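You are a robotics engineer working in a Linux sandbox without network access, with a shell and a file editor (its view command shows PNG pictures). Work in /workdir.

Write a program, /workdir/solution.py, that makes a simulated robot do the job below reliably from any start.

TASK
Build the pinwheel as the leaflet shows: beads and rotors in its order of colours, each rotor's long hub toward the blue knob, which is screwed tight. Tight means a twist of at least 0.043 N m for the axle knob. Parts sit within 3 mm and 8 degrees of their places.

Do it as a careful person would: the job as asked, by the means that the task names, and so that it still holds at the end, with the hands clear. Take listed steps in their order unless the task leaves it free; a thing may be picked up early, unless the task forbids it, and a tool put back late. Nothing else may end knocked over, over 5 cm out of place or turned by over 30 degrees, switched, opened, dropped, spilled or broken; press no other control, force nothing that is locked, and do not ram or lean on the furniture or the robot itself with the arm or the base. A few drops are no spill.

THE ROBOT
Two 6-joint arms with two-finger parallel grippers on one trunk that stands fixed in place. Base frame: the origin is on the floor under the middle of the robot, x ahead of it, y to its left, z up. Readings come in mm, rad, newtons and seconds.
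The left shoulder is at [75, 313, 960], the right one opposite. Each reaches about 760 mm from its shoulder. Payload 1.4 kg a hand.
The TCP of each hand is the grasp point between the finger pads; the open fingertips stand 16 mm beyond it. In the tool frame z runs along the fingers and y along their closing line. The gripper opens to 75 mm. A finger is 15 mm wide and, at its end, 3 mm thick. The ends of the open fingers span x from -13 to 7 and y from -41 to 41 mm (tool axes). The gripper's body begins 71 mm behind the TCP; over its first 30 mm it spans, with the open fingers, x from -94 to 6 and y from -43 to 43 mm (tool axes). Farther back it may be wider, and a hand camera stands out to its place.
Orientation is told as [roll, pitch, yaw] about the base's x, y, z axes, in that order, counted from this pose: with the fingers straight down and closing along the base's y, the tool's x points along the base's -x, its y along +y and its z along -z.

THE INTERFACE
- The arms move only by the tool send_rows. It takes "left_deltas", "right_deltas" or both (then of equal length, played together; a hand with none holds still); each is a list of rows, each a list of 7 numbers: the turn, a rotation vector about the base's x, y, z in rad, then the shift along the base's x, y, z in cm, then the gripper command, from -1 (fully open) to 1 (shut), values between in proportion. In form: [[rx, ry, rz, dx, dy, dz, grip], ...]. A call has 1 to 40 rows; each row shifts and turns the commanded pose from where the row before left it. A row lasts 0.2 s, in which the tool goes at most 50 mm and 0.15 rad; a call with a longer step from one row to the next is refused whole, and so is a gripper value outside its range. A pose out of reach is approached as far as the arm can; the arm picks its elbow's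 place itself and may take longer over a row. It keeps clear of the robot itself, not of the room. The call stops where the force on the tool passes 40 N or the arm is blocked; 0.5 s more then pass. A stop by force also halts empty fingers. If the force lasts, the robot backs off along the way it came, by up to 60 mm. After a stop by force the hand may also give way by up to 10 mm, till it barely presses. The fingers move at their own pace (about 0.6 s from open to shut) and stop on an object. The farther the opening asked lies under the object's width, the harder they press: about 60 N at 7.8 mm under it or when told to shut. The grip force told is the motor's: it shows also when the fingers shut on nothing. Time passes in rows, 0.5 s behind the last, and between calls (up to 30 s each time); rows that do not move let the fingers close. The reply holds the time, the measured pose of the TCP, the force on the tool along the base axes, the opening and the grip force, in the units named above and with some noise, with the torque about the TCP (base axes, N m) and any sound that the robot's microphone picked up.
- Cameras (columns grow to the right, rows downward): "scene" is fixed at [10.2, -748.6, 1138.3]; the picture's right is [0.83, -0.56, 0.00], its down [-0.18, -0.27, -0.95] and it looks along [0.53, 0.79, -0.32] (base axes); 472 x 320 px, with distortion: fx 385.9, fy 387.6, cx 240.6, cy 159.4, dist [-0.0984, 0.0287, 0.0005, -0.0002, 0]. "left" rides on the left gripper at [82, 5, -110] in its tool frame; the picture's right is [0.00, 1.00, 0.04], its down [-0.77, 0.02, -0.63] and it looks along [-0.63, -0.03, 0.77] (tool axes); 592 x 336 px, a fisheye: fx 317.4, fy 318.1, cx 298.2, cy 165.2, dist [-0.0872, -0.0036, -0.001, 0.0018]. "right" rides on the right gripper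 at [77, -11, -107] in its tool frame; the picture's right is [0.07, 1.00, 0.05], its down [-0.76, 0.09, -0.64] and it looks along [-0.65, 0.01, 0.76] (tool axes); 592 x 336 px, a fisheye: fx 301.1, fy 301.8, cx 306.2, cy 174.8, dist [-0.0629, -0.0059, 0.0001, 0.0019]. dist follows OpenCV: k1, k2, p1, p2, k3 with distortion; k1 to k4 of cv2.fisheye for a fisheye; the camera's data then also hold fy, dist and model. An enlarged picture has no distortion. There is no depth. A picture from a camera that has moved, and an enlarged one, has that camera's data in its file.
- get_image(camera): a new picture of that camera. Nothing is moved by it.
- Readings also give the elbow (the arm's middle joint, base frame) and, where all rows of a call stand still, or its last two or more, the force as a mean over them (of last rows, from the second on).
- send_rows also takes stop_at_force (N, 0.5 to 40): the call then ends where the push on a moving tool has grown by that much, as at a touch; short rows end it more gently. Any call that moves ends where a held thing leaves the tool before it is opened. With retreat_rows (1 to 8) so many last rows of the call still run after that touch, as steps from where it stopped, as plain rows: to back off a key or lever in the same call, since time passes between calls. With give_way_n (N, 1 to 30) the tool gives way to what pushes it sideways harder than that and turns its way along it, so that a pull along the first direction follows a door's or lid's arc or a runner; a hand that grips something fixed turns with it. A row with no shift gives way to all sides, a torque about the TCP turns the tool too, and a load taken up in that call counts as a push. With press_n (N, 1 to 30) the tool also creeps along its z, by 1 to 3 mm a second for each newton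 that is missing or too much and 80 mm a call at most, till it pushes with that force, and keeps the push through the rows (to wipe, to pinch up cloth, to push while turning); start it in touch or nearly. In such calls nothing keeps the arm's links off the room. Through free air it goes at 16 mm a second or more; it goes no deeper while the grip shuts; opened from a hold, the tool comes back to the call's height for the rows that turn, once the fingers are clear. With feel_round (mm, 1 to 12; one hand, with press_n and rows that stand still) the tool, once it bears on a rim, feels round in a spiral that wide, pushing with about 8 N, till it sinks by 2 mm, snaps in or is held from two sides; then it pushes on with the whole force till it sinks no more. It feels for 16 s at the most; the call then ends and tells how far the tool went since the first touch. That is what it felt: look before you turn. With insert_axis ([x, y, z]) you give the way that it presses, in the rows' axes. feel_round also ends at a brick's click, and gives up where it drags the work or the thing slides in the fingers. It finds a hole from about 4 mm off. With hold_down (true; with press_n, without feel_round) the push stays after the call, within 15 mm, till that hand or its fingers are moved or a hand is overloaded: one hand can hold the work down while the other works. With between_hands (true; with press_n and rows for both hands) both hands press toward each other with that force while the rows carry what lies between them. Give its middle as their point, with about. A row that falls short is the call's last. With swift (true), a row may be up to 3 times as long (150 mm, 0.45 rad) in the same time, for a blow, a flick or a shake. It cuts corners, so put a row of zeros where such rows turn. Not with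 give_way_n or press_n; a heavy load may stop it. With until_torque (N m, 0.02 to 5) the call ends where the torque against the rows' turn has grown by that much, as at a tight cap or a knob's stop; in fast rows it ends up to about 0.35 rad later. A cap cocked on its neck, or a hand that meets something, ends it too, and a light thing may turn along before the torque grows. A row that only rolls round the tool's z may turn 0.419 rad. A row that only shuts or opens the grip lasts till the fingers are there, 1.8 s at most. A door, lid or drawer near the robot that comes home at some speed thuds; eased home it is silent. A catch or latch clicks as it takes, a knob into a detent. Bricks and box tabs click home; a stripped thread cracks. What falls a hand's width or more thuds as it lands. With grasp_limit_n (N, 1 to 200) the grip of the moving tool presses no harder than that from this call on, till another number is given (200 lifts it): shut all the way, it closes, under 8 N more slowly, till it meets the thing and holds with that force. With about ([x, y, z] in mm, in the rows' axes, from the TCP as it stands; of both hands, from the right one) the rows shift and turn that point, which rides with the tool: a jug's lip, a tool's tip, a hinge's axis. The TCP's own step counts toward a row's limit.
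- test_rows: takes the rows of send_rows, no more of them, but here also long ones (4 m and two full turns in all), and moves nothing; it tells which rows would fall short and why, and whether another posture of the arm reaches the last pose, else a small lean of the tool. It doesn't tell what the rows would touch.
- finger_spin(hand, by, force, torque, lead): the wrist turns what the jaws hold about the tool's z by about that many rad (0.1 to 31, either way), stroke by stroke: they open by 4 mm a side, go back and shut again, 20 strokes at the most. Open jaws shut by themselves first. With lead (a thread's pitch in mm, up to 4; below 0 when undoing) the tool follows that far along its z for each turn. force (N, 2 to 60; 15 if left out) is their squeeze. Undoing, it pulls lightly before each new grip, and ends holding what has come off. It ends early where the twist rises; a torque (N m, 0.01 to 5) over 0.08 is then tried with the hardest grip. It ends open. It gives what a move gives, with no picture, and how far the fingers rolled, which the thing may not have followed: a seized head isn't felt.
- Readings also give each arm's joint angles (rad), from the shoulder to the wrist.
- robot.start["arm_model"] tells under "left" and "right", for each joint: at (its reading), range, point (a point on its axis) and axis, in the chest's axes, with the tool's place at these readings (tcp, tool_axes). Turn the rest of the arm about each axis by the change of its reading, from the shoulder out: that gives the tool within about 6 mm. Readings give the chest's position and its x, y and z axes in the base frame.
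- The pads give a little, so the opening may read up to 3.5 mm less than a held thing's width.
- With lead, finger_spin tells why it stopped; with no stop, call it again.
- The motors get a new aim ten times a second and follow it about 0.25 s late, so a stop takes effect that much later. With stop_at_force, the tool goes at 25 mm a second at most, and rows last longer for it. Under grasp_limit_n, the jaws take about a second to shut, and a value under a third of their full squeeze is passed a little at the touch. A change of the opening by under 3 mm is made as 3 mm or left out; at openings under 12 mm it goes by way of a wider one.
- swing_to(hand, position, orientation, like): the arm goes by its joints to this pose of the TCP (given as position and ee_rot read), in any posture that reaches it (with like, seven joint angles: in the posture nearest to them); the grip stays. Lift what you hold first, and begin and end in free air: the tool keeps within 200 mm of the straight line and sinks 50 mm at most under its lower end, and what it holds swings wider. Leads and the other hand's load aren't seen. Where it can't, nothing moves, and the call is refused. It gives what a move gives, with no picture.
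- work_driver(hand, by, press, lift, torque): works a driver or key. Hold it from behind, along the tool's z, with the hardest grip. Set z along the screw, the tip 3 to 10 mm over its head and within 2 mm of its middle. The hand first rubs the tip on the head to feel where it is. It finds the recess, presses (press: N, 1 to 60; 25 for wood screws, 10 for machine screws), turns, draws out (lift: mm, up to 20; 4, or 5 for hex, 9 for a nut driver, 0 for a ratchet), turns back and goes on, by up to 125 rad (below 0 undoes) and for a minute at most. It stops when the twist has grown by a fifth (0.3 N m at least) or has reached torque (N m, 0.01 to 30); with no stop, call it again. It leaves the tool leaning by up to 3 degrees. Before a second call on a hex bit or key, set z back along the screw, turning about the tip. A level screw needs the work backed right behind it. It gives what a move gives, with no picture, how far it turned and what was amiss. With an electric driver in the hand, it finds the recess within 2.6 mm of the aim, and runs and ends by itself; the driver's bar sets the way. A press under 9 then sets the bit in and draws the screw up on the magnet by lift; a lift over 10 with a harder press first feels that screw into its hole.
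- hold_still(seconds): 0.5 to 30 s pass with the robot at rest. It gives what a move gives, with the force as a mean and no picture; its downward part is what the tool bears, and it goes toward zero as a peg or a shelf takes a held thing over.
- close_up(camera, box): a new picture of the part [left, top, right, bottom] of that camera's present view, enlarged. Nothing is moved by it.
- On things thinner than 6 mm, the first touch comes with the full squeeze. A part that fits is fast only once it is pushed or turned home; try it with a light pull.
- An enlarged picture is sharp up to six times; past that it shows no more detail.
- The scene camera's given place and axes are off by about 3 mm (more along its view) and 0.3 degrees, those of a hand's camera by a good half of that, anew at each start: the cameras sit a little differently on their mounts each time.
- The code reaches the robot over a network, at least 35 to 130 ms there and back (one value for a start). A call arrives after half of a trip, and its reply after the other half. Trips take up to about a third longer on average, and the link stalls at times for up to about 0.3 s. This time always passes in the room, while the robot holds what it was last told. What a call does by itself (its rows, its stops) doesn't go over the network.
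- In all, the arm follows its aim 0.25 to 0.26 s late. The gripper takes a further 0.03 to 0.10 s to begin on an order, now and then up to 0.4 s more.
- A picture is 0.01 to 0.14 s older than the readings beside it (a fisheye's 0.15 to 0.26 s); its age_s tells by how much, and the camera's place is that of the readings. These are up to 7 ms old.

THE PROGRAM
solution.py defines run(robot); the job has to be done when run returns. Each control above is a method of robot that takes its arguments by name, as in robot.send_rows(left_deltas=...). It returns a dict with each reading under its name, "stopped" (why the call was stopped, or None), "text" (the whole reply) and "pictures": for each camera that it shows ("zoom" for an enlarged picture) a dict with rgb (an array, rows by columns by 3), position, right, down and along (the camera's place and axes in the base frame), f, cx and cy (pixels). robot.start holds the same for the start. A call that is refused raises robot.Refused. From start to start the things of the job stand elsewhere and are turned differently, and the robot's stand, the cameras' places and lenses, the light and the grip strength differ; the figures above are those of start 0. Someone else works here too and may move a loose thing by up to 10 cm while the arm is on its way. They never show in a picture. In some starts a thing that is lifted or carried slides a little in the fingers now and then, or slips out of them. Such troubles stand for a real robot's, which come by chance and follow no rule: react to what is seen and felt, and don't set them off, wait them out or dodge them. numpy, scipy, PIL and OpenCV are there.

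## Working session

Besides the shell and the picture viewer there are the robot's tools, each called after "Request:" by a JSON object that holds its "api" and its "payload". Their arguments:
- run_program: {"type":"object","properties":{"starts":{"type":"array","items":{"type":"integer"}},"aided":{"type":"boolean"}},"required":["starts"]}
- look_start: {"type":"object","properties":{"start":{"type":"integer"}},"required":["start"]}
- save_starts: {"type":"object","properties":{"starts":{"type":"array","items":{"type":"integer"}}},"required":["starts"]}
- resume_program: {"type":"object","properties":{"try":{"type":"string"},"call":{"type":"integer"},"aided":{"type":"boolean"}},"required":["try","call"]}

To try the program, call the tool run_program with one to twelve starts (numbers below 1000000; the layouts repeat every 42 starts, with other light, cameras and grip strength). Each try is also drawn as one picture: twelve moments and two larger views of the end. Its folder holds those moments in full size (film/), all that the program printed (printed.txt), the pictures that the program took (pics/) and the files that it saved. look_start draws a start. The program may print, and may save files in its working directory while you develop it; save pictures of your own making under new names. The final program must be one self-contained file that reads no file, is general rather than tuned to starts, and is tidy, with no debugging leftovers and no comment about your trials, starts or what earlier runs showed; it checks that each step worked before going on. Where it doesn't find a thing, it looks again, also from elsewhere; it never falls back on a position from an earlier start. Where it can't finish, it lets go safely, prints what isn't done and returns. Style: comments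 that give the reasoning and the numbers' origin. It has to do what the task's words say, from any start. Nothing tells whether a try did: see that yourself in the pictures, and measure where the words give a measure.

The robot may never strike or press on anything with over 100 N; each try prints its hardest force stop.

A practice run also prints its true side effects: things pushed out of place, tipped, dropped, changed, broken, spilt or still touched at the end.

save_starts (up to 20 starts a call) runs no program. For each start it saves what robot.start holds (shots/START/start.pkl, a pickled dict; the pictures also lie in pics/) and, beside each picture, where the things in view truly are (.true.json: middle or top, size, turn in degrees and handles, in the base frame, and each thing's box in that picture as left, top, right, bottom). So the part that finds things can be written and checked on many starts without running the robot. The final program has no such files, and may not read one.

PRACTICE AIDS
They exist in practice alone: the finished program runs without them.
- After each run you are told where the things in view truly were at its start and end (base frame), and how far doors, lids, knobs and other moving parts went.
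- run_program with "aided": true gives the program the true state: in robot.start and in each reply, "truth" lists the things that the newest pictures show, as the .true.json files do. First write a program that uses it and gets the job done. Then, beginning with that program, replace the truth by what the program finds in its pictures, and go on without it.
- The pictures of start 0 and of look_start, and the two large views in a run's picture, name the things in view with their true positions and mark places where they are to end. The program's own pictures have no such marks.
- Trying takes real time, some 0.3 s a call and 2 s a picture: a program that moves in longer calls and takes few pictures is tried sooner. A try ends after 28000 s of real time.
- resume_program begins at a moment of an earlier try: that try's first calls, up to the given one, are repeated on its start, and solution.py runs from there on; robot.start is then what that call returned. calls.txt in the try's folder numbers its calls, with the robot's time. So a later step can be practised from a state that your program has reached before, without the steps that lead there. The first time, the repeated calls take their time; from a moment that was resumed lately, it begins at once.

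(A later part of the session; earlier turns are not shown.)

```bash
cd /workdir && cat src/c_fit.py
```

```text
# ---------------------------------------------------------------- fitting outlines to pictures
#
# An outline is a list of edges. An edge is (pieces, seen, cue): pieces are short runs of five
# points each, seen tells how many of each piece's two faces look at the camera (2: a crease,
# which may be too faint to find), and cue is the way that the colour is expected to change from
# the outside to the inside (ANY: any way). Edges run anticlockwise round their inside.

ALONG = np.linspace(0.1, 0.9, 5)
ANY, DARKER = np.zeros(3), np.array([-1.0, 0, 0])


def line(a, b, n, seen=True, cue=ANY):
    t = ((np.arange(n)[:, None] + ALONG) / n)[..., None]
    return np.asarray(a) * (1 - t) + np.asarray(b) * t, np.broadcast_to(seen, n), cue


class Probe:
    """What one view shows across each piece of an outline, and how the pieces move in it
    when the parameters change (in units of their spread)."""

    def __init__(self, view, outline, x, spread, most):
        def pixels(at):
            edges = outline(at, view)
            return view.project(np.concatenate([e[0] for e in edges])), edges

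        u, edges = pixels(x)
        cue = np.concatenate([np.broadcast_to(e[2], (len(e[0]), 3)) for e in edges])
        run = u[:, -1] - u[:, 0]
        seen = np.concatenate([e[1] for e in edges])
        keep = (seen > 0) & view.inside(u, 3).all(1) & (np.hypot(*run.T) > 0.5)
        keep &= ~view.hidden(np.concatenate([e[0][:, 2] for e in edges]))
        u, cue, self.plain = u[keep], cue[keep], seen[keep] == 1
        self.u, self.normal = u, unit(run[keep]) @ np.array([[0.0, -1.0], [1.0, 0.0]])
        self.slope = np.zeros((len(u), len(x)))
        for i in np.flatnonzero(spread):
            moved = pixels(x + 0.01 * spread * np.eye(len(x))[i])[0][keep]
            self.slope[:, i] = ((moved - u)[:, 2] * self.normal).sum(1) / 0.01
        self.reach = most
        self.strength = np.zeros((len(u), 2 * most + 1))
        self.sharp = self.strength
        if not len(u):
            return
        across = np.arange(-most, most + 1)[:, None]
        rgb = view.sample(u[:, :, None] + across * self.normal[:, None, None]).mean(1)
        change = ndimage.gaussian_filter1d(colour_axes(rgb), 1.0, axis=1, order=1) * [1, 1.5, 1.5]
        size = np.linalg.norm(change, axis=2)
        agree = np.einsum("nwc,nc->nw", change, cue) / (size * np.linalg.norm(cue, axis=1)[:, None] + 1e-9)
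        size = size * np.where(cue.any(1)[:, None], np.clip(4 * agree, 0, 1), 1)
        # Saturating, so that one glaring edge of something else can't outvote many faint true ones.
        self.strength = size / (size + 0.04)
        self.sharp = np.linalg.norm(ndimage.gaussian_filter1d(rgb, 1.0, axis=1, order=1), axis=2)

    def nearest(self, width):
        """For each piece: how far off the best edge near it is (pixels), and its strength."""
        s, n = self.sharp, np.arange(len(self.u))
        offset = np.arange(1 - self.reach, self.reach)
        peak = (s[:, 1:-1] >= s[:, :-2]) & (s[:, 1:-1] > s[:, 2:])
        merit = peak * self.strength[:, 1:-1] * np.exp(-0.5 * (offset / width) ** 2)
        k = merit.argmax(1)
        a, b, c = s[n, k], s[n, k + 1], s[n, k + 2]
        fine = np.clip(0.5 * (c - a) / np.maximum(2 * b - a - c, 1e-6), -0.5, 0.5)
        return offset[k] + fine, (peak * self.strength[:, 1:-1])[n, k]


def search(probes, offset):
    """The change of parameters that lays most pieces on edges: random trials, narrowed round
    the best ones while the edges' blur is taken back."""
    strength = np.concatenate([p.strength for p in probes])
    slope = np.concatenate([p.slope for p in probes])
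    reach, rows = probes[0].reach, np.arange(len(slope))
    random = np.random.default_rng(0)
    # Directions of the parameters, ranked by how many pixels they move the outline.
    _, gain, ways = np.linalg.svd(np.vstack([slope / np.sqrt(len(slope)), 1e-6 * np.eye(slope.shape[1])]),
                                  full_matrices=False)
    best = np.zeros((1, slope.shape[1]))
    blur = max(gain[0] / 4, 1.0)
    step = np.ones(len(gain))
    for blur in np.r_[np.geomspace(blur, 1.0, 6), 1.0]:
        shape = -np.abs(np.arange(-int(2 * blur), int(2 * blur) + 1)) / (4 * blur)
        soft = ndimage.grey_dilation(strength, structure=shape[None], mode="constant")
        trials = best[random.integers(len(best), size=2500)] + (random.normal(size=(2500, len(gain))) * step) @ ways
        trials = np.vstack([best, trials])
        at = np.clip(np.rint(trials @ slope.T).astype(int) + reach, 0, 2 * reach)
        score = soft[rows, at].mean(1) - 0.004 * ((trials + offset) ** 2).sum(1)
        best = trials[np.argsort(-score)[:40]]
        step = np.minimum(0.5, 0.6 * blur / gain)
    return best[0]


class Fit:
    """Fits outline(x, view) to the views, from x = 0 with the given spread per parameter.
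    Gives x, its remaining spread, and the share of the plain pieces that lie on an edge."""

    def __init__(self, outline, spread, views, start=None):
        spread = np.asarray(spread, float)
        d = np.zeros(len(spread)) if start is None else start / np.where(spread > 0, spread, 1)

        def probe(most):
            return [Probe(v, outline, d * spread, spread, most) for v in views]

        self.x, self.spread, self.share, self.shares, self.score = d * spread, spread, 0.0, [0.0] * len(views), 0.0
        self.probes = probe(2)
        slope = np.concatenate([p.slope for p in self.probes])
        self.count = len(slope)
        if self.count < 6:
            return
        if start is None:
            most = int(np.clip(3 * np.linalg.norm(slope, axis=1).max(), 8, 200))
            for _ in range(2):
                d = d + search(probe(most), d)
        for width in (2.5, 1.5, 1.2):
            self.probes = probe(8)
            slope = np.concatenate([p.slope for p in self.probes])
            off, strength = (np.concatenate(a) for a in zip(*[p.nearest(width) for p in self.probes]))
            step = np.zeros(len(d))
            for scale in (2 * width, width, 0.6 * width, 0.5 * width):
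                weight = 8 * strength / (1 + ((off - slope @ step) / scale) ** 2) ** 2
                normal = slope.T @ (slope * weight[:, None]) + np.eye(len(d))
                step = np.linalg.solve(normal, slope.T @ (weight * off) - d)
            d = d + step
        on_edge = (np.abs(off - slope @ step) < 1.2) & (strength > 0.2)
        self.x, self.spread = d * spread, spread * np.sqrt(np.diag(np.linalg.inv(normal)))
        self.on_edge = np.split(on_edge, np.cumsum([len(p.u) for p in self.probes])[:-1])
        self.shares = [hit[p.plain].sum() / max(p.plain.sum(), 6) for hit, p in zip(self.on_edge, self.probes)]
        plain = np.concatenate([p.plain for p in self.probes])
        self.share, self.score = on_edge[plain].sum() / max(plain.sum(), 6), (on_edge * strength).sum() / max(len(on_edge), 1)
```

```bash
cd /workdir && cat src/d_things.py
```

```text
# ---------------------------------------------------------------- the things
# Sizes are measured from close-ups, for a kit of scale 1; the kit's real scale comes out of the
# calibration. Each part's origin is the middle of the face that goes on first, with z
# pointing into the part, so every part is fitted by a move along its own -z.

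# How a colour differs from its likely surroundings, in the terms of colour_axes.
CUES = {"green": (0, -1, 0.2), "orange": (0, 1, 0.5), "white": (1, -0.6, -0.6), "yellow": (0, 0, 1),
        "blue": (0, -0.3, -1), "brown": (-1, 1, 0), None: (0, 0, 0)}


# How far the tool may lean in a grip at the table: one way the fingers' heels come down to it,
# the other way the camera.
LEANS = np.array([-32, -26, -20, -14, -7, 0, 10, 20, 28, 35, 41, 46]) * DEG


def lathe(pose, profile, eye, cue=ANY, n=20):
    """The edges of a convex turned body. profile lists (radius, height) from the rim of the
    bore in the bottom round to that in the top; a radius of 0 means no bore."""
    e = pose.inv()(eye)
    r, z = np.transpose(profile)
    out, up = unit(np.c_[np.diff(z), -np.diff(r)]).T
    turn = (np.arange(n)[:, None] + ALONG) * 2 * np.pi / n
    spokes = direction(turn)
    facing = out[:, None] * (spokes[:, 2] @ e - r[:-1, None]) + (up * (e[2] - z[:-1]))[:, None] > 0
    edges = []
    for i in np.flatnonzero(r):
        ring = pose(spokes * r[i] + z[i] * Z)
        if i in (0, len(r) - 1):
            edges.append((ring, facing[-1], DARKER) if i else (ring, facing[0], -DARKER))
        else:
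            edges.append((ring, 1 * facing[i] + facing[i - 1], np.outer(1.0 * facing[i] - facing[i - 1], cue)))
    for i in np.flatnonzero(np.diff(z) > 2):
        graze = (r[i] - up[i] * (e[2] - z[i]) / out[i]) / (np.hypot(e[0], e[1]) + 1e-9)
        for side in (1, -1):
            spoke = direction(heading(e) + side * np.arccos(np.clip(graze, -1, 1)))
            edges.append(line(pose(spoke * r[i] + z[i] * Z), pose(spoke * r[i + 1] + z[i + 1] * Z),
                              int(2.2 * np.sqrt(z[i + 1] - z[i])), abs(graze) < 1, side * np.array(cue)))
    return edges


def cuboid(pose, half, height, rounding, eye, cue=ANY, across=5, up=5):
    """The edges of an upright square prism, half as wide as given."""
    h, low, high = half - rounding, rounding, height - rounding
    edges = []
    for k in range(4):
        side = pose @ Pose(rot(Z, k * np.pi / 2))
        e = side.inv()(eye)
        for a, b, n, next_face in (((h, h, high), (h, -h, high), across, Z), ((h, -h, low), (h, h, low), across, -Z),
                                   ((h, h, low), (h, h, high), up, Y)):
            facing, beyond = (e - a) @ X > 0, (e - a) @ next_face > 0
            way = 1.0 * facing - beyond
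            out = rounding * unit(way * np.cross(np.subtract(b, a), e - a) if way else X + next_face)
            edges.append(line(side(a + out), side(b + out), n, 1 * facing + beyond, way * np.array(cue)))
    return edges


def ring(radius, height, n=24, turn=0.0):
    return direction(turn + np.arange(n) * 2 * np.pi / n) * radius + height * Z


def border(half_x, half_y, height, off, nx, ny):
    """Points just inside a rectangle's sides, and their partners just outside."""
    x, y = (np.linspace(off - half, half - off, n) for half, n in ((half_x, nx), (half_y, ny)))
    on = np.vstack([np.outer(x, X) + half_y * Y, np.outer(y, Y) + half_x * X])
    out = np.repeat([Y, X], [nx, ny], 0) * off
    return [np.vstack([p, -p]) + height * Z for p in (on - out, on + out)]


class Thing:
    scale = 1.0     # of the whole kit
    sides = 36      # as good as round
    squeeze = 30    # N
    colour = None
    turns, spans = (0.0,), (None,)  # the turns about the upright and the sizes in which it is looked for
    raised = 3.0    # how far over the table it is looked for: parts lie on it or in a tray
    swell = 0.0     # by what share blur and shine may change its width in a picture
    # How far it may be off its believed pose, in its own axes: where it lies, and in the fingers.
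    lying_spread, held_spread = (2.5, 2.5, 0.7, 0.005, 0.005, 0), (3, 3, 3, 0.03, 0.03, 0)

    def __init__(self, pose, colour=None):
        self.pose = pose
        self.colour = colour or self.colour
        self.cue = np.array(CUES[self.colour], float)

    def __str__(self):
        return f"{self.colour or 'wooden'} {type(self).__name__.lower()}"

    width = property(lambda self: 2 * self.radius * self.scale)

    def spins(self):
        """The turns about its z after which it fits its place as before."""
        return Pose(rot(Z, np.arange(self.sides) * 2 * np.pi / self.sides))

    def alike(self, pose):
        """The poses that mean the same as this one where it lies."""
        return pose @ self.spins()

    def resting(self):
        """Its pose when it lies ready on the origin."""
        return Pose()

    def points(self, pose=None):
        return (pose or self.pose)(np.vstack(self.bodies()) * self.scale)

    def focus(self):
        """What a close-up of it has to take in."""
        return self.pose(self.bodies()[0] * self.scale)

    def solids(self, pose=None):
        return [hull((pose or self.pose)(body * self.scale)) for body in self.bodies()]

    def fit(self, views, spread, wobble=0.0):
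        """The fit of its outline, from its believed pose. Each view may be off sideways by wobble.
        The new pose, and how far the outline lies off it in each view, are kept in the fit."""
        def shift(x, view):
            return view.pose.R[:, :2] @ x[7 + 2 * views.index(view):][:2]

        def outline(x, view):
            return self.edges(self.pose.nudged(x).shifted(shift(x, view)) @ Pose(np.diag(1 + x[6] * (X + Y))), view.pose.p)

        fit = Fit(outline, [*spread, self.swell] + [wobble] * 2 * len(views), views)
        fit.pose, fit.shifts = self.pose.nudged(fit.x), [shift(fit.x, view) for view in views]
        return fit

    def grips(self):
        """Poses of the tool in its frame, and what speaks against each. The fingers come from its
        top, leaning about their closing line, and end grip_height over its bottom."""
        x = 5 * np.sin(LEANS)
        height = self.grip_height + (6 - abs(x)) * abs(np.sin(LEANS))
        grips = Pose(rot(Y, np.pi - LEANS), np.outer(height, Z)) @ Pose(p=-np.outer(x, X) - 16 * Z)
        return grips, LEANS ** 2


class Turned(Thing):
    swell = 0.012

    def __init_subclass__(cls):
        cls.radius, cls.height = np.max(cls.profile, 0)

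    def edges(self, pose, eye):
        return lathe(pose, np.array(self.profile) * self.scale, eye, self.cue)

    def bodies(self):
        return [drum(self.radius, 0, self.height)]

    def marks(self):
        return [(ring(0.7 * self.radius, 0.75 * self.height), ring(self.radius + 5, 0.75 * self.height), self.cue)]


class Bead(Turned):
    profile = (8.78, 0), (12.55, 0), (16.4, 6.15), (16.4, 22.8), (12.55, 28.95), (8.78, 28.95)
    grip_height = 7.0


class Spacer(Turned):
    colour = "yellow"
    profile = (3.28, 0), (6.9, 0), (7.7, 0.8), (7.7, 8.05), (6.9, 8.85), (3.28, 8.85)
    grip_height = 1.2

    def marks(self):
        """Yellower, but not redder as orange is."""
        return [(inner, outer, (0, -0.7, 1)) for inner, outer, _ in super().marks()]


class Knob(Turned):
    colour = "blue"
    profile = (2.5, 0), (11.9, 0), (12.57, 1.1), (12.57, 12.3), (11.9, 13.4), (0, 13.4)
    grip_height = 2.5


class Rotor(Turned):
    profile = (3.28, 0), (8.9, 0), (9.65, 0.75), (9.65, 24.4), (8.9, 25.15), (3.28, 25.15)
    grip_height = 13.5  # just over the blades' roots
    span, spans = 67.0, (38.0, 52.5, 67.0)      # radius over the blades; the largest until it is measured
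    turns = np.arange(0, 60, 5) * DEG
    lying_spread = 2.5, 2.5, 1, 0.04, 0.04, 0   # a blade may lie on a rim

    def edges(self, pose, eye):
        """The near end of the hub. Blades of the same colour lie behind it and hide the rest."""
        k = self.scale
        if dot(eye - pose.p, pose.z) > 0:
            pose = pose @ Pose(rot(X, np.pi), self.height * k * Z)
        return lathe(pose, np.array(self.profile) * k, eye)[:3]

    def bodies(self):
        return [drum(self.radius, 0, self.height), drum(self.span, 0, 13)]

    def marks(self):
        """Each of the six blades against the gap at its side and the ground beyond its tip."""
        inner = [ring(r * self.span * self.scale, 7, 6) for r in (0.5, 0.8, 0.88)]
        outer = [ring(r * self.span * self.scale, 7, 6, turn * DEG) for r, turn in ((0.8, 30), (1.15, 0), (1.08, 0))]
        return [(np.vstack(inner), np.vstack(outer), self.cue)]


class Stick(Thing):
    sides, squeeze = 4, 60
    radius, height, swell = 5.75, 183.25, 0.02
    lying_spread, held_spread = (2, 2, 2.5, 0.015, 0.02, 0.01), (3, 3, 3, 0.03, 0.03, 0.02)
    standing_spread, sights = (1, 1, 0.7, 0.012, 0.012, 0.015), (-0.1, 0.6)
    turns = np.arange(0, 180, 2.5) * DEG

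    def marks(self):
        return [(*border(self.height * self.scale / 2, self.radius, 16, 3.5, 14, 4), (1, -1, 0))]

    def alike(self, pose):
        """With its x side up, and either end as its bottom."""
        pose = (pose @ self.spins())[(pose @ self.spins()).x[:, 2].argmax()]
        return pose @ Pose(rot(X, [0, np.pi]), [0 * Z, self.height * self.scale * Z])

    def resting(self):
        return Pose(rot(Y, -np.pi / 2), np.array([self.height / 2, 0, self.radius]) * self.scale)

    def mouth(self, pose=None):
        return (pose or self.pose) @ Pose(p=self.height * self.scale * Z)

    def edges(self, pose, eye):
        return cuboid(pose, self.radius * self.scale, self.height * self.scale, 0.7, eye, across=3, up=30)

    def bodies(self):
        return [corners((-self.radius, -self.radius, 0), (self.radius, self.radius, self.height))]

    def grips(self):
        """Across its x side, with the camera toward either end; the fingers stop short of its far side."""
        lean, end, height = (a.ravel() for a in np.meshgrid(LEANS, (0, np.pi), (55, 85, 115, 150)))
        across = Pose(rot(Y, np.pi / 2) @ rot(Z, end), np.outer(height, Z) + np.outer(6 * abs(np.sin(lean)) - 5.3, X))
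        return across @ Pose(rot(Y, np.pi - lean)) @ Pose(p=-16 * Z), lean ** 2 + abs(height - 85) / 100


class Block(Thing):
    """The axle block; its axle runs along x."""
    sides, squeeze, colour = 1, 60, "brown"
    radius, height = 12.57, 28.95
    axle_height, axle_end, grip_height = 18.6, 115.5, 7.0
    lying_spread, held_spread = (2.5, 2.5, 0.7, 0.005, 0.015, 0.02), (3, 3, 3, 0.03, 0.03, 0.02)
    standing_spread, sights = (2.5, 2, 0.7, 0.01, 0.015, 0.015), (-0.75, -0.35)
    shaft = (0, -102.9), (2.85, -102.9), (2.85, -10.5), (2.35, -9), (0, -9)
    thread = (0, -9), (2.35, -9), (2.35, -1.2), (1.3, 0), (0, 0)
    turns = np.arange(0, 360, 3) * DEG

    def marks(self):
        """The cube's top may glare, but then the steel still stands out from the tray's wood."""
        axle = np.repeat(np.outer(np.linspace(20, 105, 10), X), 2, 0) + 20 * Z
        return [(*border(self.radius, self.radius, 26, 5, 4, 4), (-1, 2, 0)), (axle, axle + np.outer([7, -7] * 10, Y), (0, -0.5, -1))]

    def focus(self):
        return self.points()

    def mouth(self, pose=None):
        return (pose or self.pose) @ Pose(rot(Y, np.pi / 2), np.array([self.axle_end, 0, self.axle_height]) * self.scale)

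    def edges(self, pose, eye):
        k, tip = self.scale, self.mouth(pose)
        return (cuboid(pose, self.radius * k, self.height * k, 0.3, eye, self.cue)
                + lathe(tip, np.array(self.shaft) * k, eye, n=6)[-2:] + lathe(tip, np.array(self.thread) * k, eye, n=10)[2:])

    def bodies(self):
        return [corners((-self.radius, -self.radius, 0), (self.radius, self.radius, self.height)),
                corners((0, -2.9, self.axle_height - 2.9), (self.axle_end, 2.9, self.axle_height + 2.9))]

    def grips(self):
        """By the two sides that run along the axle."""
        grips, costs = super().grips()
        twice = np.tile(np.arange(len(costs)), 2)
        return Pose(rot(Z, np.repeat([0, np.pi], len(costs)))) @ grips[twice], costs[twice]


class Foot(Thing):
    """Its origin is the mouth of its hole."""
    sides, colour = 4, "brown"
    radius, height, wood, hole = 53.0, 30.85, 24.7, 6.55
    standing_spread, sights = (2, 2, 0.3, 0.002, 0.002, 0.02), (0.25, 0.8)
    turns = np.arange(0, 90, 10) * DEG

    def resting(self):
        return Pose(p=self.height * self.scale * Z)

    def marks(self):
        """Redder and darker, but not yellower, than what is round it."""
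        return [(*border(self.radius, self.radius, 20, 20, 6, 6), (-0.2, 1, -0.5))]

    def mouth(self, pose=None):
        return pose or self.pose

    def edges(self, pose, eye):
        w, h, a = np.array([self.radius, self.wood, self.hole]) * self.scale
        edges = []
        for k in range(4):
            side = pose @ Pose(rot(Z, k * np.pi / 2))
            e = side.inv()(eye)
            edges += [line(side([w, -w, 0]), side([w, w, 0]), 12, True, ANY if e[0] > w else (-0.3, 1, 0)),
                      line(side([w, w, -h]), side([w, w, 0]), 3, e[0] > w or e[1] > w),
                      line(side([w, -w, -h]), side([w, w, -h]), 4, e[0] > w + 30, (0, 1, 0)),
                      line(side([a, -a, 0]), side([a, a, 0]), 2, e[0] > 0, DARKER)]
        return edges

    def bodies(self):
        return [corners((-self.radius, -self.radius, -self.height), (self.radius, self.radius, 0))]


class Tray(Thing):
    """Its origin is on the table. It isn't part of the kit, and has its own size."""
    scale, raised, swell = 1.0, 0.0, 0.03
    height, floor, wall = 15.0, 5.0, 6.5
    span, spans = 140.0, range(116, 170, 8)     # half its width
    lying_spread, turns = (4, 4, 1, 0, 0, 0.025), np.arange(-45, 45, 3) * DEG

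    def marks(self):
        return [(*border(self.span, self.span, self.height, 10, 10, 10), (0, 0.5, 1))]

    def edges(self, pose, eye):
        """Fits settle 1.5 mm inside the rim's outer face."""
        return cuboid(pose, self.span - 1.5, self.height, 0.5, eye, (0, 0.5, 1), across=20, up=1)

    def holds(self, points):
        return np.abs(self.pose.inv()(points)[..., :2]).max(-1) < self.span

    def bodies(self):
        rim = corners((self.span - self.wall, -self.span, 0), (self.span, self.span, self.height))
        return [rim @ rot(Z, k * np.pi / 2) for k in range(4)]


class StickTray(Tray):
    def bodies(self):
        """It also has a fork for the axle and two rests for the stick."""
        rests = (-0.15, -0.2, 10, 20), (0.48, -0.7, 15, 12), (-0.46, -0.7, 15, 12)
        return super().bodies() + [corners((-4, -half, 0), (4, half, top)) + self.span * (x * X + y * Y) for x, y, half, top in rests]


class Leaflet(Thing):
    """Its origin is on the table, under the middle of its lower edge. It leans back along x."""
    scale, raised, colour = 1.0, 0.0, "white"
    lying_spread, turns = (5, 5, 1.5, 0.003, 0.005, 0.04), np.arange(-40, 41, 2) * DEG
    sheet = Pose(rot(Z, -np.pi / 2) @ rot(X, 60 * DEG), 5 * Z)  # x to the reader's right, y up the page
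    beads = (50, 211), (50, 227), (50, 243)     # in step 3, from the bottom up
    rotors = (-11, 174), (90, 174), (191, 174)  # the parts lists of steps 6, 7 and 8

    def on_sheet(self, places, pose=Pose()):
        return (pose @ self.sheet)(np.c_[places, np.zeros(len(places))])

    def marks(self):
        """Drawings of the foot and the knob, against the blank paper beside them."""
        spots = {21: ((40, 20), (64, 85)), 38: ((-60, -80), (-60, -90)), 70: ((138, 117), (164, 186)), 85: ((-11, -45), (-11, 12)),
                 107: ((-58, -80), (-38, -15), (43, 20), (63, 85))}
        return [(*(self.on_sheet([(x, y) for x in xs]) for xs in zip(*pairs)), DARKER) for y, pairs in spots.items()]

    def edges(self, pose, eye):
        ends = self.on_sheet([(-210.4, 0), (210.4, 0), (210.4, 300.4), (-210.4, 300.4)], pose)
        return [line(a, b, 30) for a, b in zip(ends, np.roll(ends, -1, 0))]

    def bodies(self):
        return [np.vstack([corners((0, -211, 0), (194, 211, 5)), corners((148, -211, 265), (155, 211, 266))])]
```

```bash
cd /workdir && cat src/e_arm.py src/f_room.py
```

```text
# ---------------------------------------------------------------- an arm
# Link lengths and joint ranges are those of robot.start["arm_model"]. The joints here are the
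# turn of the base, three pitches, and the wrist's swing and roll, counted alike for both arms.

LOW = np.array([-2.5, -1.535, 0.3, -1.535, -1.535, -2.059])
HIGH = np.array([2.5, 2.059, 3.054, 1.535, 1.535, 2.059])
SHOULDER, UPPER_ARM, FOREARM, KNUCKLE = (20, 0, 40.9), (0, 0, 264), (245, 0, 60), (74, 0, 0)
TOOL = Pose(rot(Y, np.pi / 2), (166.2, 0, -44.1))   # in the frame of the roll joint

# Measured with the cameras, per joint: how far a link bends under its load (rad per N m), the
# play of the gears, and how far friction keeps the motor behind its aim (rad).
SAG = np.array([0, 0.55, 1.1, 4.5, 14, 0]) / 1000
PLAY = np.array([2.6, 1, 0, 0.7, 1.3, 1]) / 1000
LAG = np.array([0.7, 3.5, 3.5, 14, 11, 11]) / 1000
STIFFNESS = np.array([400, 350, 500, 10.5, 10.5, 10.5])     # N m per rad between aim and motor, from the force readings

# The finger on the +y side, from its pad outwards, as measured with the other hand's camera.
FINGER = np.array([(6.5, 0, 16), (-6, 0, 16), (6.5, 3, 16), (-6, 3, 16), (6.5, 22, -49), (6.5, 0, -66), (6.5, 22, -66),
                   (-75, 0, -52), (-75, 22, -52), (-92, 0, -66), (-92, 22, -66)])


def links(q):
    """Frames of the upper arm, forearm, knuckle and tool, from the arm's base."""
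    q = np.asarray(q, float)
    upper = Pose(rot(Z, q[..., 0])) @ Pose(rot(Y, q[..., 1]), SHOULDER)
    fore = upper @ Pose(rot(Y, q[..., 2] - np.pi / 2), UPPER_ARM)
    knuckle = fore @ Pose(rot(Y, q[..., 3]), FOREARM)
    return upper, fore, knuckle, knuckle @ Pose(rot(Z, q[..., 4]) @ rot(X, q[..., 5]), KNUCKLE) @ TOOL


def joints_for(tool):
    """The inverse of links, with the elbow up; out of reach, the elbow comes out straight."""
    wrist = tool @ TOOL.inv()
    yaw = heading(wrist.p)
    wrist = Pose(rot(Z, -yaw)) @ wrist
    pitch = np.arctan2(-wrist.x[..., 2], wrist.x[..., 0])
    r = wrist.p[..., 0] - SHOULDER[0] - KNUCKLE[0] * np.cos(pitch)
    z = wrist.p[..., 2] - SHOULDER[2] + KNUCKLE[0] * np.sin(pitch)
    a, b = norm(UPPER_ARM), norm(FOREARM)
    bend = np.arccos(np.clip((r * r + z * z - a * a - b * b) / (2 * a * b), -1, 1))
    shoulder = np.arctan2(r, z) - np.arctan2(b * np.sin(bend), a + b * np.cos(bend))
    elbow = bend + np.arctan2(FOREARM[2], FOREARM[0])
    return np.stack([yaw, shoulder, elbow, wrap(pitch - shoulder - elbow + np.pi / 2),
                     np.arcsin(np.clip(wrist.x[..., 1], -1, 1)), np.arctan2(-wrist.z[..., 1], wrist.y[..., 1])], -1)


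def sag(q):
    """How far the arm's own weight bends each joint; masses (kg) are estimates for such an arm."""
    upper, fore, knuckle, tool = links(q)
    wrist = knuckle(KNUCKLE)
    masses = (1.47, (upper.p + fore.p) / 2), (0.98, (fore.p + knuckle.p) / 2), (0.87, knuckle((64, 0, 0))), \
        (0.6, tool((-44, 0, -85)))
    axes = (upper.p, upper.y), (fore.p, upper.y), (knuckle.p, upper.y), (wrist, knuckle.z)
    load = np.zeros(np.shape(q))
    for j, (point, axis) in enumerate(axes):
        load[..., j + 1] = sum(dot(np.cross(at - point, -9.81e-3 * mass * Z), axis) for mass, at in masses[j:])
    return SAG * load


def rod(a, b, radius, n):
    return np.c_[np.linspace(a, b, n), np.linspace(*np.broadcast_to(radius, 2), n)]


class Arm:
    """One arm. Poses and joints are true ones, as far as the calibration knows them, unless
    they are called read or aimed: those are in the robot's own, uncorrected terms."""

    def __init__(self, robot, side):
        start, model = robot.start, robot.start["arm_model"][side]
        chest = Pose(np.transpose(start["chest axes"]), start["chest position"])
        self.robot, self.side = robot, side
        self.stand = Pose(p=chest(model["point"][0]))
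        self.outward = np.sign(self.stand.p[1])
        self.rest = np.array([0.3 * self.outward, 0, 1.5, 1.3, 0, 0])   # hand high over the table's edge
        self.lens = View(start["pictures"][side])
        tool = chest @ Pose(rot(rotvec(np.transpose(model["tool_axes"]))), model["tcp"])
        self.told_mount = tool.inv() @ self.lens.told
        self.read = self.aim = joints_for(self.stand.inv() @ tool)
        self.slack = np.zeros(6)    # on which side of its play each gear lies, -1 to 1
        self.bias = np.zeros(6)     # what the motors lack on top of LAG
        self.load = np.zeros(6)     # the joints' torques in a push, N m
        self.opening = self.width = start[side + "_gripper_width"]
        self.held = self.grasp = None   # the thing in the fingers, and its pose in the tool's frame
        self.set_errors(np.zeros(17))

    def set_errors(self, errors):
        self.base = self.stand.nudged(errors[:6])
        self.mount = self.told_mount.nudged(errors[6:12])
        self.offset = np.r_[0, errors[12:]]

    def true(self, read, slack):
        return read + self.offset + sag(read) - PLAY * slack

    def tool(self, q):
        return self.base @ links(q)[3]

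    def joints(self, tool):
        return joints_for(self.base.inv() @ tool)

    def levers(self, q, point):
        """How a point of the tool's frame moves with each joint, mm per rad."""
        moved = self.tool(q + 1e-4 * np.eye(7, 6, -1))(point)
        return (moved[1:] - moved[0]) / 1e-4

    def leeway(self, q):
        """How far the joint nearest to an end of its range is from it."""
        return np.minimum(q - self.offset - LOW, HIGH - q + self.offset).min(-1)

    q = property(lambda self: self.true(self.read, self.slack) - SAG * self.load)
    pose = property(lambda self: self.tool(self.q))

    # ------------------------------------------------------------ its body

    def balls(self, q, width, load=None):
        """Balls (x, y, z, radius) that cover the arm; load is points that ride with the tool."""
        upper, fore, knuckle, tool = (self.base @ link for link in links(q))
        finger = np.vstack([rod((4.5, 1.7, 14), (-5, 1.7, 14), 2, 4), rod((3.5, 2.7, 7), (-10, 2.7, 7), 3, 4),
                            rod((2, 4.5, -3), (-17, 4.5, -3), 5, 3), rod((0, 7, -18), (-29, 7, -18), 8, 3),
                            rod((-2, 11, -36), (-44, 11, -36), 12, 3), rod((-4, 14, -60), (-82, 14, -60), 15, 5)])
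        finger[:, 1] += width / 2
        plate = np.c_[corners((-76, -36, -80), (-12, 36, -80))[::2], np.full(4, 22)]
        plate = np.vstack([plate, rod((-80, 0, -80), (-8, 0, -80), 17, 2)])
        hand = np.vstack([finger, finger * [1, -1, 1, 1], plate, rod((-44, 0, -102), (-44, 0, -170), (42, 36), 3),
                          rod((0, 0, -118), self.mount.p - 8 * self.mount.z, (12, 20), 5)]
                         + ([] if load is None else [np.c_[load, np.zeros(len(load))]]))
        parts = ((tool, hand), (knuckle, np.array([(0, 0, 0, 48), (40, 0, 45, 38), (74, 0, 60, 42)])),
                 (fore, np.vstack([(0, 0, 0, 55), rod((50, 0, 58), (200, 0, 60), 40, 4)])),
                 (upper, rod((0, 0, 150), (0, 0, 210), 45, 2)))
        return np.concatenate([frame(b[:, :3]) for frame, b in parts], -2), np.concatenate([b[:, 3] for _, b in parts])

    def screens(self, tool):
        """The fingers and the hand, as solids that block a view."""
        finger = FINGER + Y * self.width / 2
        bodies = finger, finger * [1, -1, 1], corners((-94, -45, -85), (6, 45, -66)), drum(30, -190, -85) - 44 * X
        return [hull(tool(body)) for body in bodies]

    # ------------------------------------------------------------ moving

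    def take(self, reply):
        tool = Pose(Rotation.from_euler("xyz", reply[self.side + "_ee_rot"]).as_matrix() @ rot(Y, np.pi),
                    reply[self.side + "_position"])
        read = joints_for(self.stand.inv() @ tool)
        self.slack = np.clip(self.slack + (read - self.read) / 0.004, -1, 1)
        self.read, self.width = read, reply[self.side + "_gripper_width"]
        self.moment = np.array(reply[self.side + "_moment"])
        if self.held:
            self.held.pose = self.pose @ self.grasp

    def send(self, aims, **options):
        """One row for each set of aimed joints. Tells why the robot stopped, if it did."""
        poses = links(np.vstack([self.aim, np.clip(aims, LOW, HIGH)]))[3]
        poses.p = poses.p.round(1)  # the robot rounds each shift so, and the errors would add up
        steps = poses[:-1].step_to(poses[1:])
        rows = np.c_[steps[:, 3:], steps[:, :3] / 10, np.full(len(steps), np.clip(1 - self.opening / 37.5, -1, 1))]
        for i in range(0, len(rows), 40):
            reply = self.robot.send_rows(**{self.side + "_deltas": rows[i:i + 40].tolist()}, **options)
            self.take(reply)
            stopped = reply["stopped"] or ("it fell short" if "out of reach" in reply["text"] else None)
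            # After either the robot aims at where it is.
            self.aim = self.read if stopped else np.clip(aims[:i + 40][-1], LOW, HIGH)
            if self.held and self.width < self.held.width - 7:
                thing, self.held = self.held, None
                raise Lost(f"the {thing} slipped out of the fingers")
            if stopped:
                return stopped

    def follow(self, path, pace=1.0, free=True, **options):
        """Along a path of joints, eased in and out, at that share of the top speed. Each motor is
        aimed ahead by its friction; free moves tell how well that worked."""
        path = np.vstack([self.q, path])
        path = np.vstack([np.linspace(a, b, 12, endpoint=False) for a, b in zip(path, path[1:])] + [path[-1]])
        tool = links(path)[3]
        steps = tool[:-1].step_to(tool[1:])
        rows = np.max([norm(steps[:, :3]) / 36, norm(steps[:, 3:]) / 0.1, np.abs(np.diff(path, axis=0)).max(1) / 0.1], 0)
        time = np.r_[0, np.cumsum(rows + 1e-9)] / pace
        speed = np.r_[0.3, 0.7, np.ones(int(time[-1]) - 1), 0.7, 0.3] if time[-1] > 2 else np.ones(int(time[-1]) + 1)
        at = np.r_[0, np.cumsum(speed)] / speed.sum() * time[-1]
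        path = np.transpose([np.interp(at, time, joint) for joint in path.T])
        wanted = path - self.offset - sag(path - self.offset)
        aims, way, slack = [], np.zeros(6), self.slack
        for before, after in zip(wanted, wanted[1:]):
            way = np.clip(way + (after - before) / 0.002, -1, 1)
            slack = np.clip(slack + (after - before) / (0.004 - PLAY), -1, 1)
            aims.append(after + PLAY * slack + LAG * way + self.bias)
        self.load = np.zeros(6)
        stopped = self.send(self.eased(aims), **options)
        if free and not stopped:
            self.bias += 0.3 * np.clip(wanted[-1] + PLAY * slack - self.read, -0.02, 0.02)
        return stopped

    def eased(self, aims):
        """After a hard push the aim lies far from the arm; this leads back to it in short rows."""
        n = int(np.abs(aims[0] - self.aim).sum() / 0.08)
        return np.vstack([np.linspace(self.aim, aims[0], n + 2)[1:-1], aims])

    def slide(self, tool, pace=0.3, free=True, **options):
        """In a straight line to this pose."""
        pose = self.pose
        return self.follow(self.joints(pose.stepped(np.outer(np.arange(1, 7) / 6, pose.step_to(tool)))), pace, free, **options)

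    def nudge(self, point, to, pace=0.2, free=True, **options):
        """Takes a point of the tool's frame to a place by the three big joints alone: the wrist's
        joints stick and slip, so they are best left standing in fine work."""
        q = self.q
        for _ in range(3):
            q[:3] += np.linalg.solve(self.levers(q, point)[:3].T, to - self.tool(q)(point))
        return self.follow(q, pace, free, **options)

    def creep(self, point, shifts):
        """Like nudge, but by a row for each shift from the present aim, so that the friction stays
        taken up as it is."""
        steps = np.linalg.solve(self.levers(self.q, point)[:3].T, shifts.T).T
        return self.send(self.aim + np.c_[steps, 0 * steps])

    def settle(self, tool, point=(0, 0, 0), within=1.0, turn=1.2 * DEG):
        for _ in range(6):
            if norm(self.pose.step_to(tool)[3:]) > turn:
                self.slide(tool)
                turn *= 1.3
            elif norm(self.pose(point) - tool(point)) > within:
                self.nudge(point, tool(point))
            else:
                break

    def lean(self, tool, point, force):
        """Aims each motor beyond this pose by what it takes to put that force on the point. Just
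        aiming deeper would fold the soft wrist instead."""
        q = self.joints(tool)
        self.load = self.levers(q, point) @ force / 1000
        bend = self.load / STIFFNESS
        aim = q - (self.q - self.read) + bend + LAG * np.tanh(bend / LAG) + self.bias
        return self.send(np.linspace(self.aim, aim, int(np.abs(aim - self.aim).sum() / 0.04) + 3)[1:])

    def grip(self, opening, **options):
        self.opening = opening
        self.send([self.aim], **options)

    # ------------------------------------------------------------ its camera

    def picture(self, around=None, margin=6):
        """The whole view, or a close-up that takes in the given points."""
        time.sleep(0.4)     # pictures are up to 0.26 s old, and must show the arm at rest
        if around is None:
            view = View(self.robot.get_image(camera=self.side)["pictures"][self.side])
        else:
            u = self.lens.project(around, self.pose @ self.mount)
            # Close-ups are square, and six times is as sharp as they get.
            half = np.clip(np.ptp(u, axis=0).max() / 2 + margin, self.lens.size[0] / 12, self.lens.size[1] / 2)
            middle = np.clip((u.min(0) + u.max(0)) / 2, half, self.lens.size - half)
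            box = np.rint(np.r_[middle - half, middle + half]).astype(int).tolist()
            view = View(self.robot.close_up(camera=self.side, box=box)["pictures"]["zoom"])
        view.arm, view.slack = self, self.slack
        view.read = joints_for(self.stand.inv() @ view.told @ self.told_mount.inv())
        self.place(view)
        return view

    def place(self, view):
        tool = self.tool(self.true(view.read, view.slack))
        view.pose, view.screens = tool @ self.mount, self.screens(tool)


# ---------------------------------------------------------------- keeping clear

class Room:
    """The two arms and all that is known to stand round them."""

    def __init__(self, robot):
        self.left, self.right = self.arms = Arm(robot, "left"), Arm(robot, "right")
        self.unknown = []   # space in which things may be that we don't know of
        self.table = 0.0    # its height
        self.things = []

    def other(self, arm):
        return self.left if arm is self.right else self.right

    def frame(self):
        """The robot's own beam, mast and shoulders, as the cameras show them."""
        middle = (self.left.stand.p + self.right.stand.p) / 2
        return ([hull(middle + corners((-160, -450, -900), (102, 450, -62))), hull(middle + corners((-190, -60, -70), (-72, 60, 800)))]
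                + [hull(arm.base(drum(55, -65, 80))) for arm in self.arms])

    def all(self, kind):
        return [thing for thing in self.things if isinstance(thing, kind)]

    def floor(self, points):
        """The height of the table or tray under the points."""
        return self.table + Tray.floor * np.any([tray.holds(points) for tray in self.all(Tray)], 0)

    def layer(self, height):
        """The table and all that is up to so high over it, as a solid."""
        return hull(corners((150, -2000, -50), (2000, 2000, self.table + height)))

    def solids(self, without=()):
        # The table is put a little low, so that fingertips right over it still count as clear.
        return self.frame() + [self.layer(-7)] + [s for t in self.things if t not in without for s in t.solids()]

    def gauge(self, arm, without=(), width=None):
        """A function that tells how clear the arm is at given joints. With a width, it is for
        close work with the fingers that far apart; without, it is for travel as things are now,
        and also minds the load, the other arm and the space kept free for the unknown."""
        travel, other = width is None, self.other(arm)
        solids = Solids(self.solids((arm.held, *without)) + (self.unknown if travel else []))
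        theirs, their_radii = other.balls(other.q, other.width)
        load = outline_points(arm.held, arm.grasp) if travel and arm.held else None

        def clearance(q):
            balls, radii = arm.balls(q, arm.width if travel else width, load)
            gap = solids.distance(balls)
            if travel:
                apart = dot(balls, balls)[..., None] + dot(theirs, theirs) - 2 * balls @ theirs.T
                gap = np.minimum(gap, (np.sqrt(np.abs(apart)) - their_radii).min(-1))
            return (gap - radii).min(-1)
        return clearance

    def route(self, arm, goal, margin):
        """Joints to pass on the way to the goal: straight, or by one or two postures drawn at
        random. Near ends that lie in tight places the margin is let down to what those have."""
        clearance, start = self.gauge(arm), arm.q
        ends = np.array([start, goal])
        at_ends, end_places = clearance(ends), arm.tool(ends).p

        def clear(a, b):
            a, b = np.broadcast_arrays(a, b)
            left = np.arange(len(a))
            for shares in ([0.5], [0.1, 0.25, 0.75, 0.9], np.linspace(0.01, 0.99, int(norm(b - a).max() / 0.04) + 2)):
                if len(left):
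                    q = (a[left, None] + np.reshape(shares, (-1, 1)) * (b - a)[left, None]).reshape(-1, 6)
                    need = (np.minimum(0.7 * at_ends, at_ends - 2) + 0.1 * norm(arm.tool(q).p[:, None] - end_places)).min(1)
                    left = left[(clearance(q) > np.minimum(need, 0.8 * margin)).reshape(len(left), -1).all(1)]
                    left = left if len(shares) == 1 else left[:30]
            return left

        if len(clear([start], [goal])):
            return [goal]
        for wide in (0.2, 0.4, 0.7, 0.3, 0.7):
            vias = start + np.clip(RANDOM.uniform(-0.3, 1.3, (400, 1)), 0, 1) * (goal - start)
            vias += wide * RANDOM.normal([0, -0.6, -0.4, 0, 0, 0], [0.6, 0.7, 0.7, 1, 0.7, 0.7], vias.shape)
            vias = vias[(clearance(vias) > margin) & (arm.leeway(vias) > 0.05)]
            vias = vias[np.argsort(norm(vias - start) + norm(vias - goal))]
            if not len(vias):
                continue
            out, back = vias[clear(start, vias)], vias[clear(vias, goal)]
            pairs = sorted(itertools.product(out, back), key=lambda two: norm(np.diff([start, *two, goal], axis=0)).sum())
            good = clear(*np.swapaxes(pairs, 0, 1)) if pairs else []
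            if len(good):
                return [*pairs[good[0]], goal]
        raise NoWay(f"no clear way for the {arm.side} arm")

    def go(self, arm, goal, margin=20):
        if np.abs(goal - arm.q).max() < 0.03:
            return
        stopped = arm.follow(self.route(arm, goal, margin), 0.8 if arm.held else 1.0)
        if stopped:
            raise Trouble(f"the {arm.side} arm was stopped: {stopped}")

    def rest(self):
        """The arm that is nearer to its rest goes first, and so makes way for the other."""
        for arm in sorted(self.arms, key=lambda arm: abs(arm.q[0] - arm.rest[0])):
            self.go(arm, arm.rest)

    def make_way(self, arm):
        self.go(self.other(arm), self.other(arm).rest)

    def go_to_first(self, arm, goals, margin=20):
        """To the first of a few goals that there is a way to; tells which, or None."""
        for i, goal in enumerate(goals[:4]):
            try:
                self.go(arm, goal, margin)
                return i
            except NoWay:
                continue

    def viewpoints(self, arm, points, ways, distances, without=()):
        """Joints at which the arm's camera sees all the points from those ways and distances,
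        with the indices of the ways that they belong to."""
        n, middle = len(ways), (points.min(0) + points.max(0)) / 2
        # The fingers fill the lower half of the picture, so the points go into the upper one.
        spot = unit(np.c_[RANDOM.uniform(-0.45, 0.45, n), RANDOM.uniform(-0.4, 0.05, n), np.ones(n)])
        camera = Pose(rot(ways, RANDOM.uniform(-np.pi, np.pi, n)) @ turn_onto(spot, -ways), middle + ways * distances[:, None])
        q = arm.joints(camera @ arm.mount.inv())
        i = np.flatnonzero((arm.leeway(q) > 0.06) & (q[:, 2] > 55 * DEG))
        seen = camera[i].inv()(points)
        good = arm.lens.inside(arm.lens.project(seen, Pose()), 12).all(1)
        good &= ~Solids(arm.screens(arm.mount.inv())).hide(np.zeros(3), seen).any(1)
        i = i[good]
        other = self.other(arm)
        i = i[~Solids(self.solids(without) + other.screens(other.pose)).hide(camera.p[i, None], points).any(1)]
        return q[i], i

    def look_from(self, arm, points, way, cone, distance, without=(), margin=20):
        """Takes the camera to where it sees the points from about this way and distance. It strays
        by up to three times the cone's angle, and goes farther off, where it has to."""
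        n = 8000
        stray, farther = 3 * RANDOM.uniform(size=n) ** 1.5, RANDOM.uniform(size=n) ** 2
        ways = turned(rot(unit(np.cross(way, RANDOM.normal(size=(n, 3)))), cone * stray), unit(way))
        q, i = self.viewpoints(arm, points, ways, distance * (1 + 1.5 * farther), without)
        q = q[np.argsort(0.6 * norm(q - arm.q) + stray[i] ** 2 + 3 * farther[i])[:600]]
        if not len(q) or self.go_to_first(arm, q[self.gauge(arm)(q) > margin], margin) is None:
            raise NoWay(f"no place from which the {arm.side} camera has a view")

    def picture(self, arm, around=None, without=(), margin=6):
        view, other = arm.picture(around, margin), self.other(arm)
        view.screens += other.screens(other.pose) + [s for t in self.things if t not in without for s in t.solids()]
        return view


def outline_points(thing, pose):
    """A thing's corners, and points between them on its long sides."""
    points = thing.points(Pose())
    middle = points.mean(0)
    shares = np.linspace(1, 0, int(norm(points - middle).max() / 25) + 1, endpoint=False)
    return pose(np.vstack([middle + share * (points - middle) for share in shares]))
```

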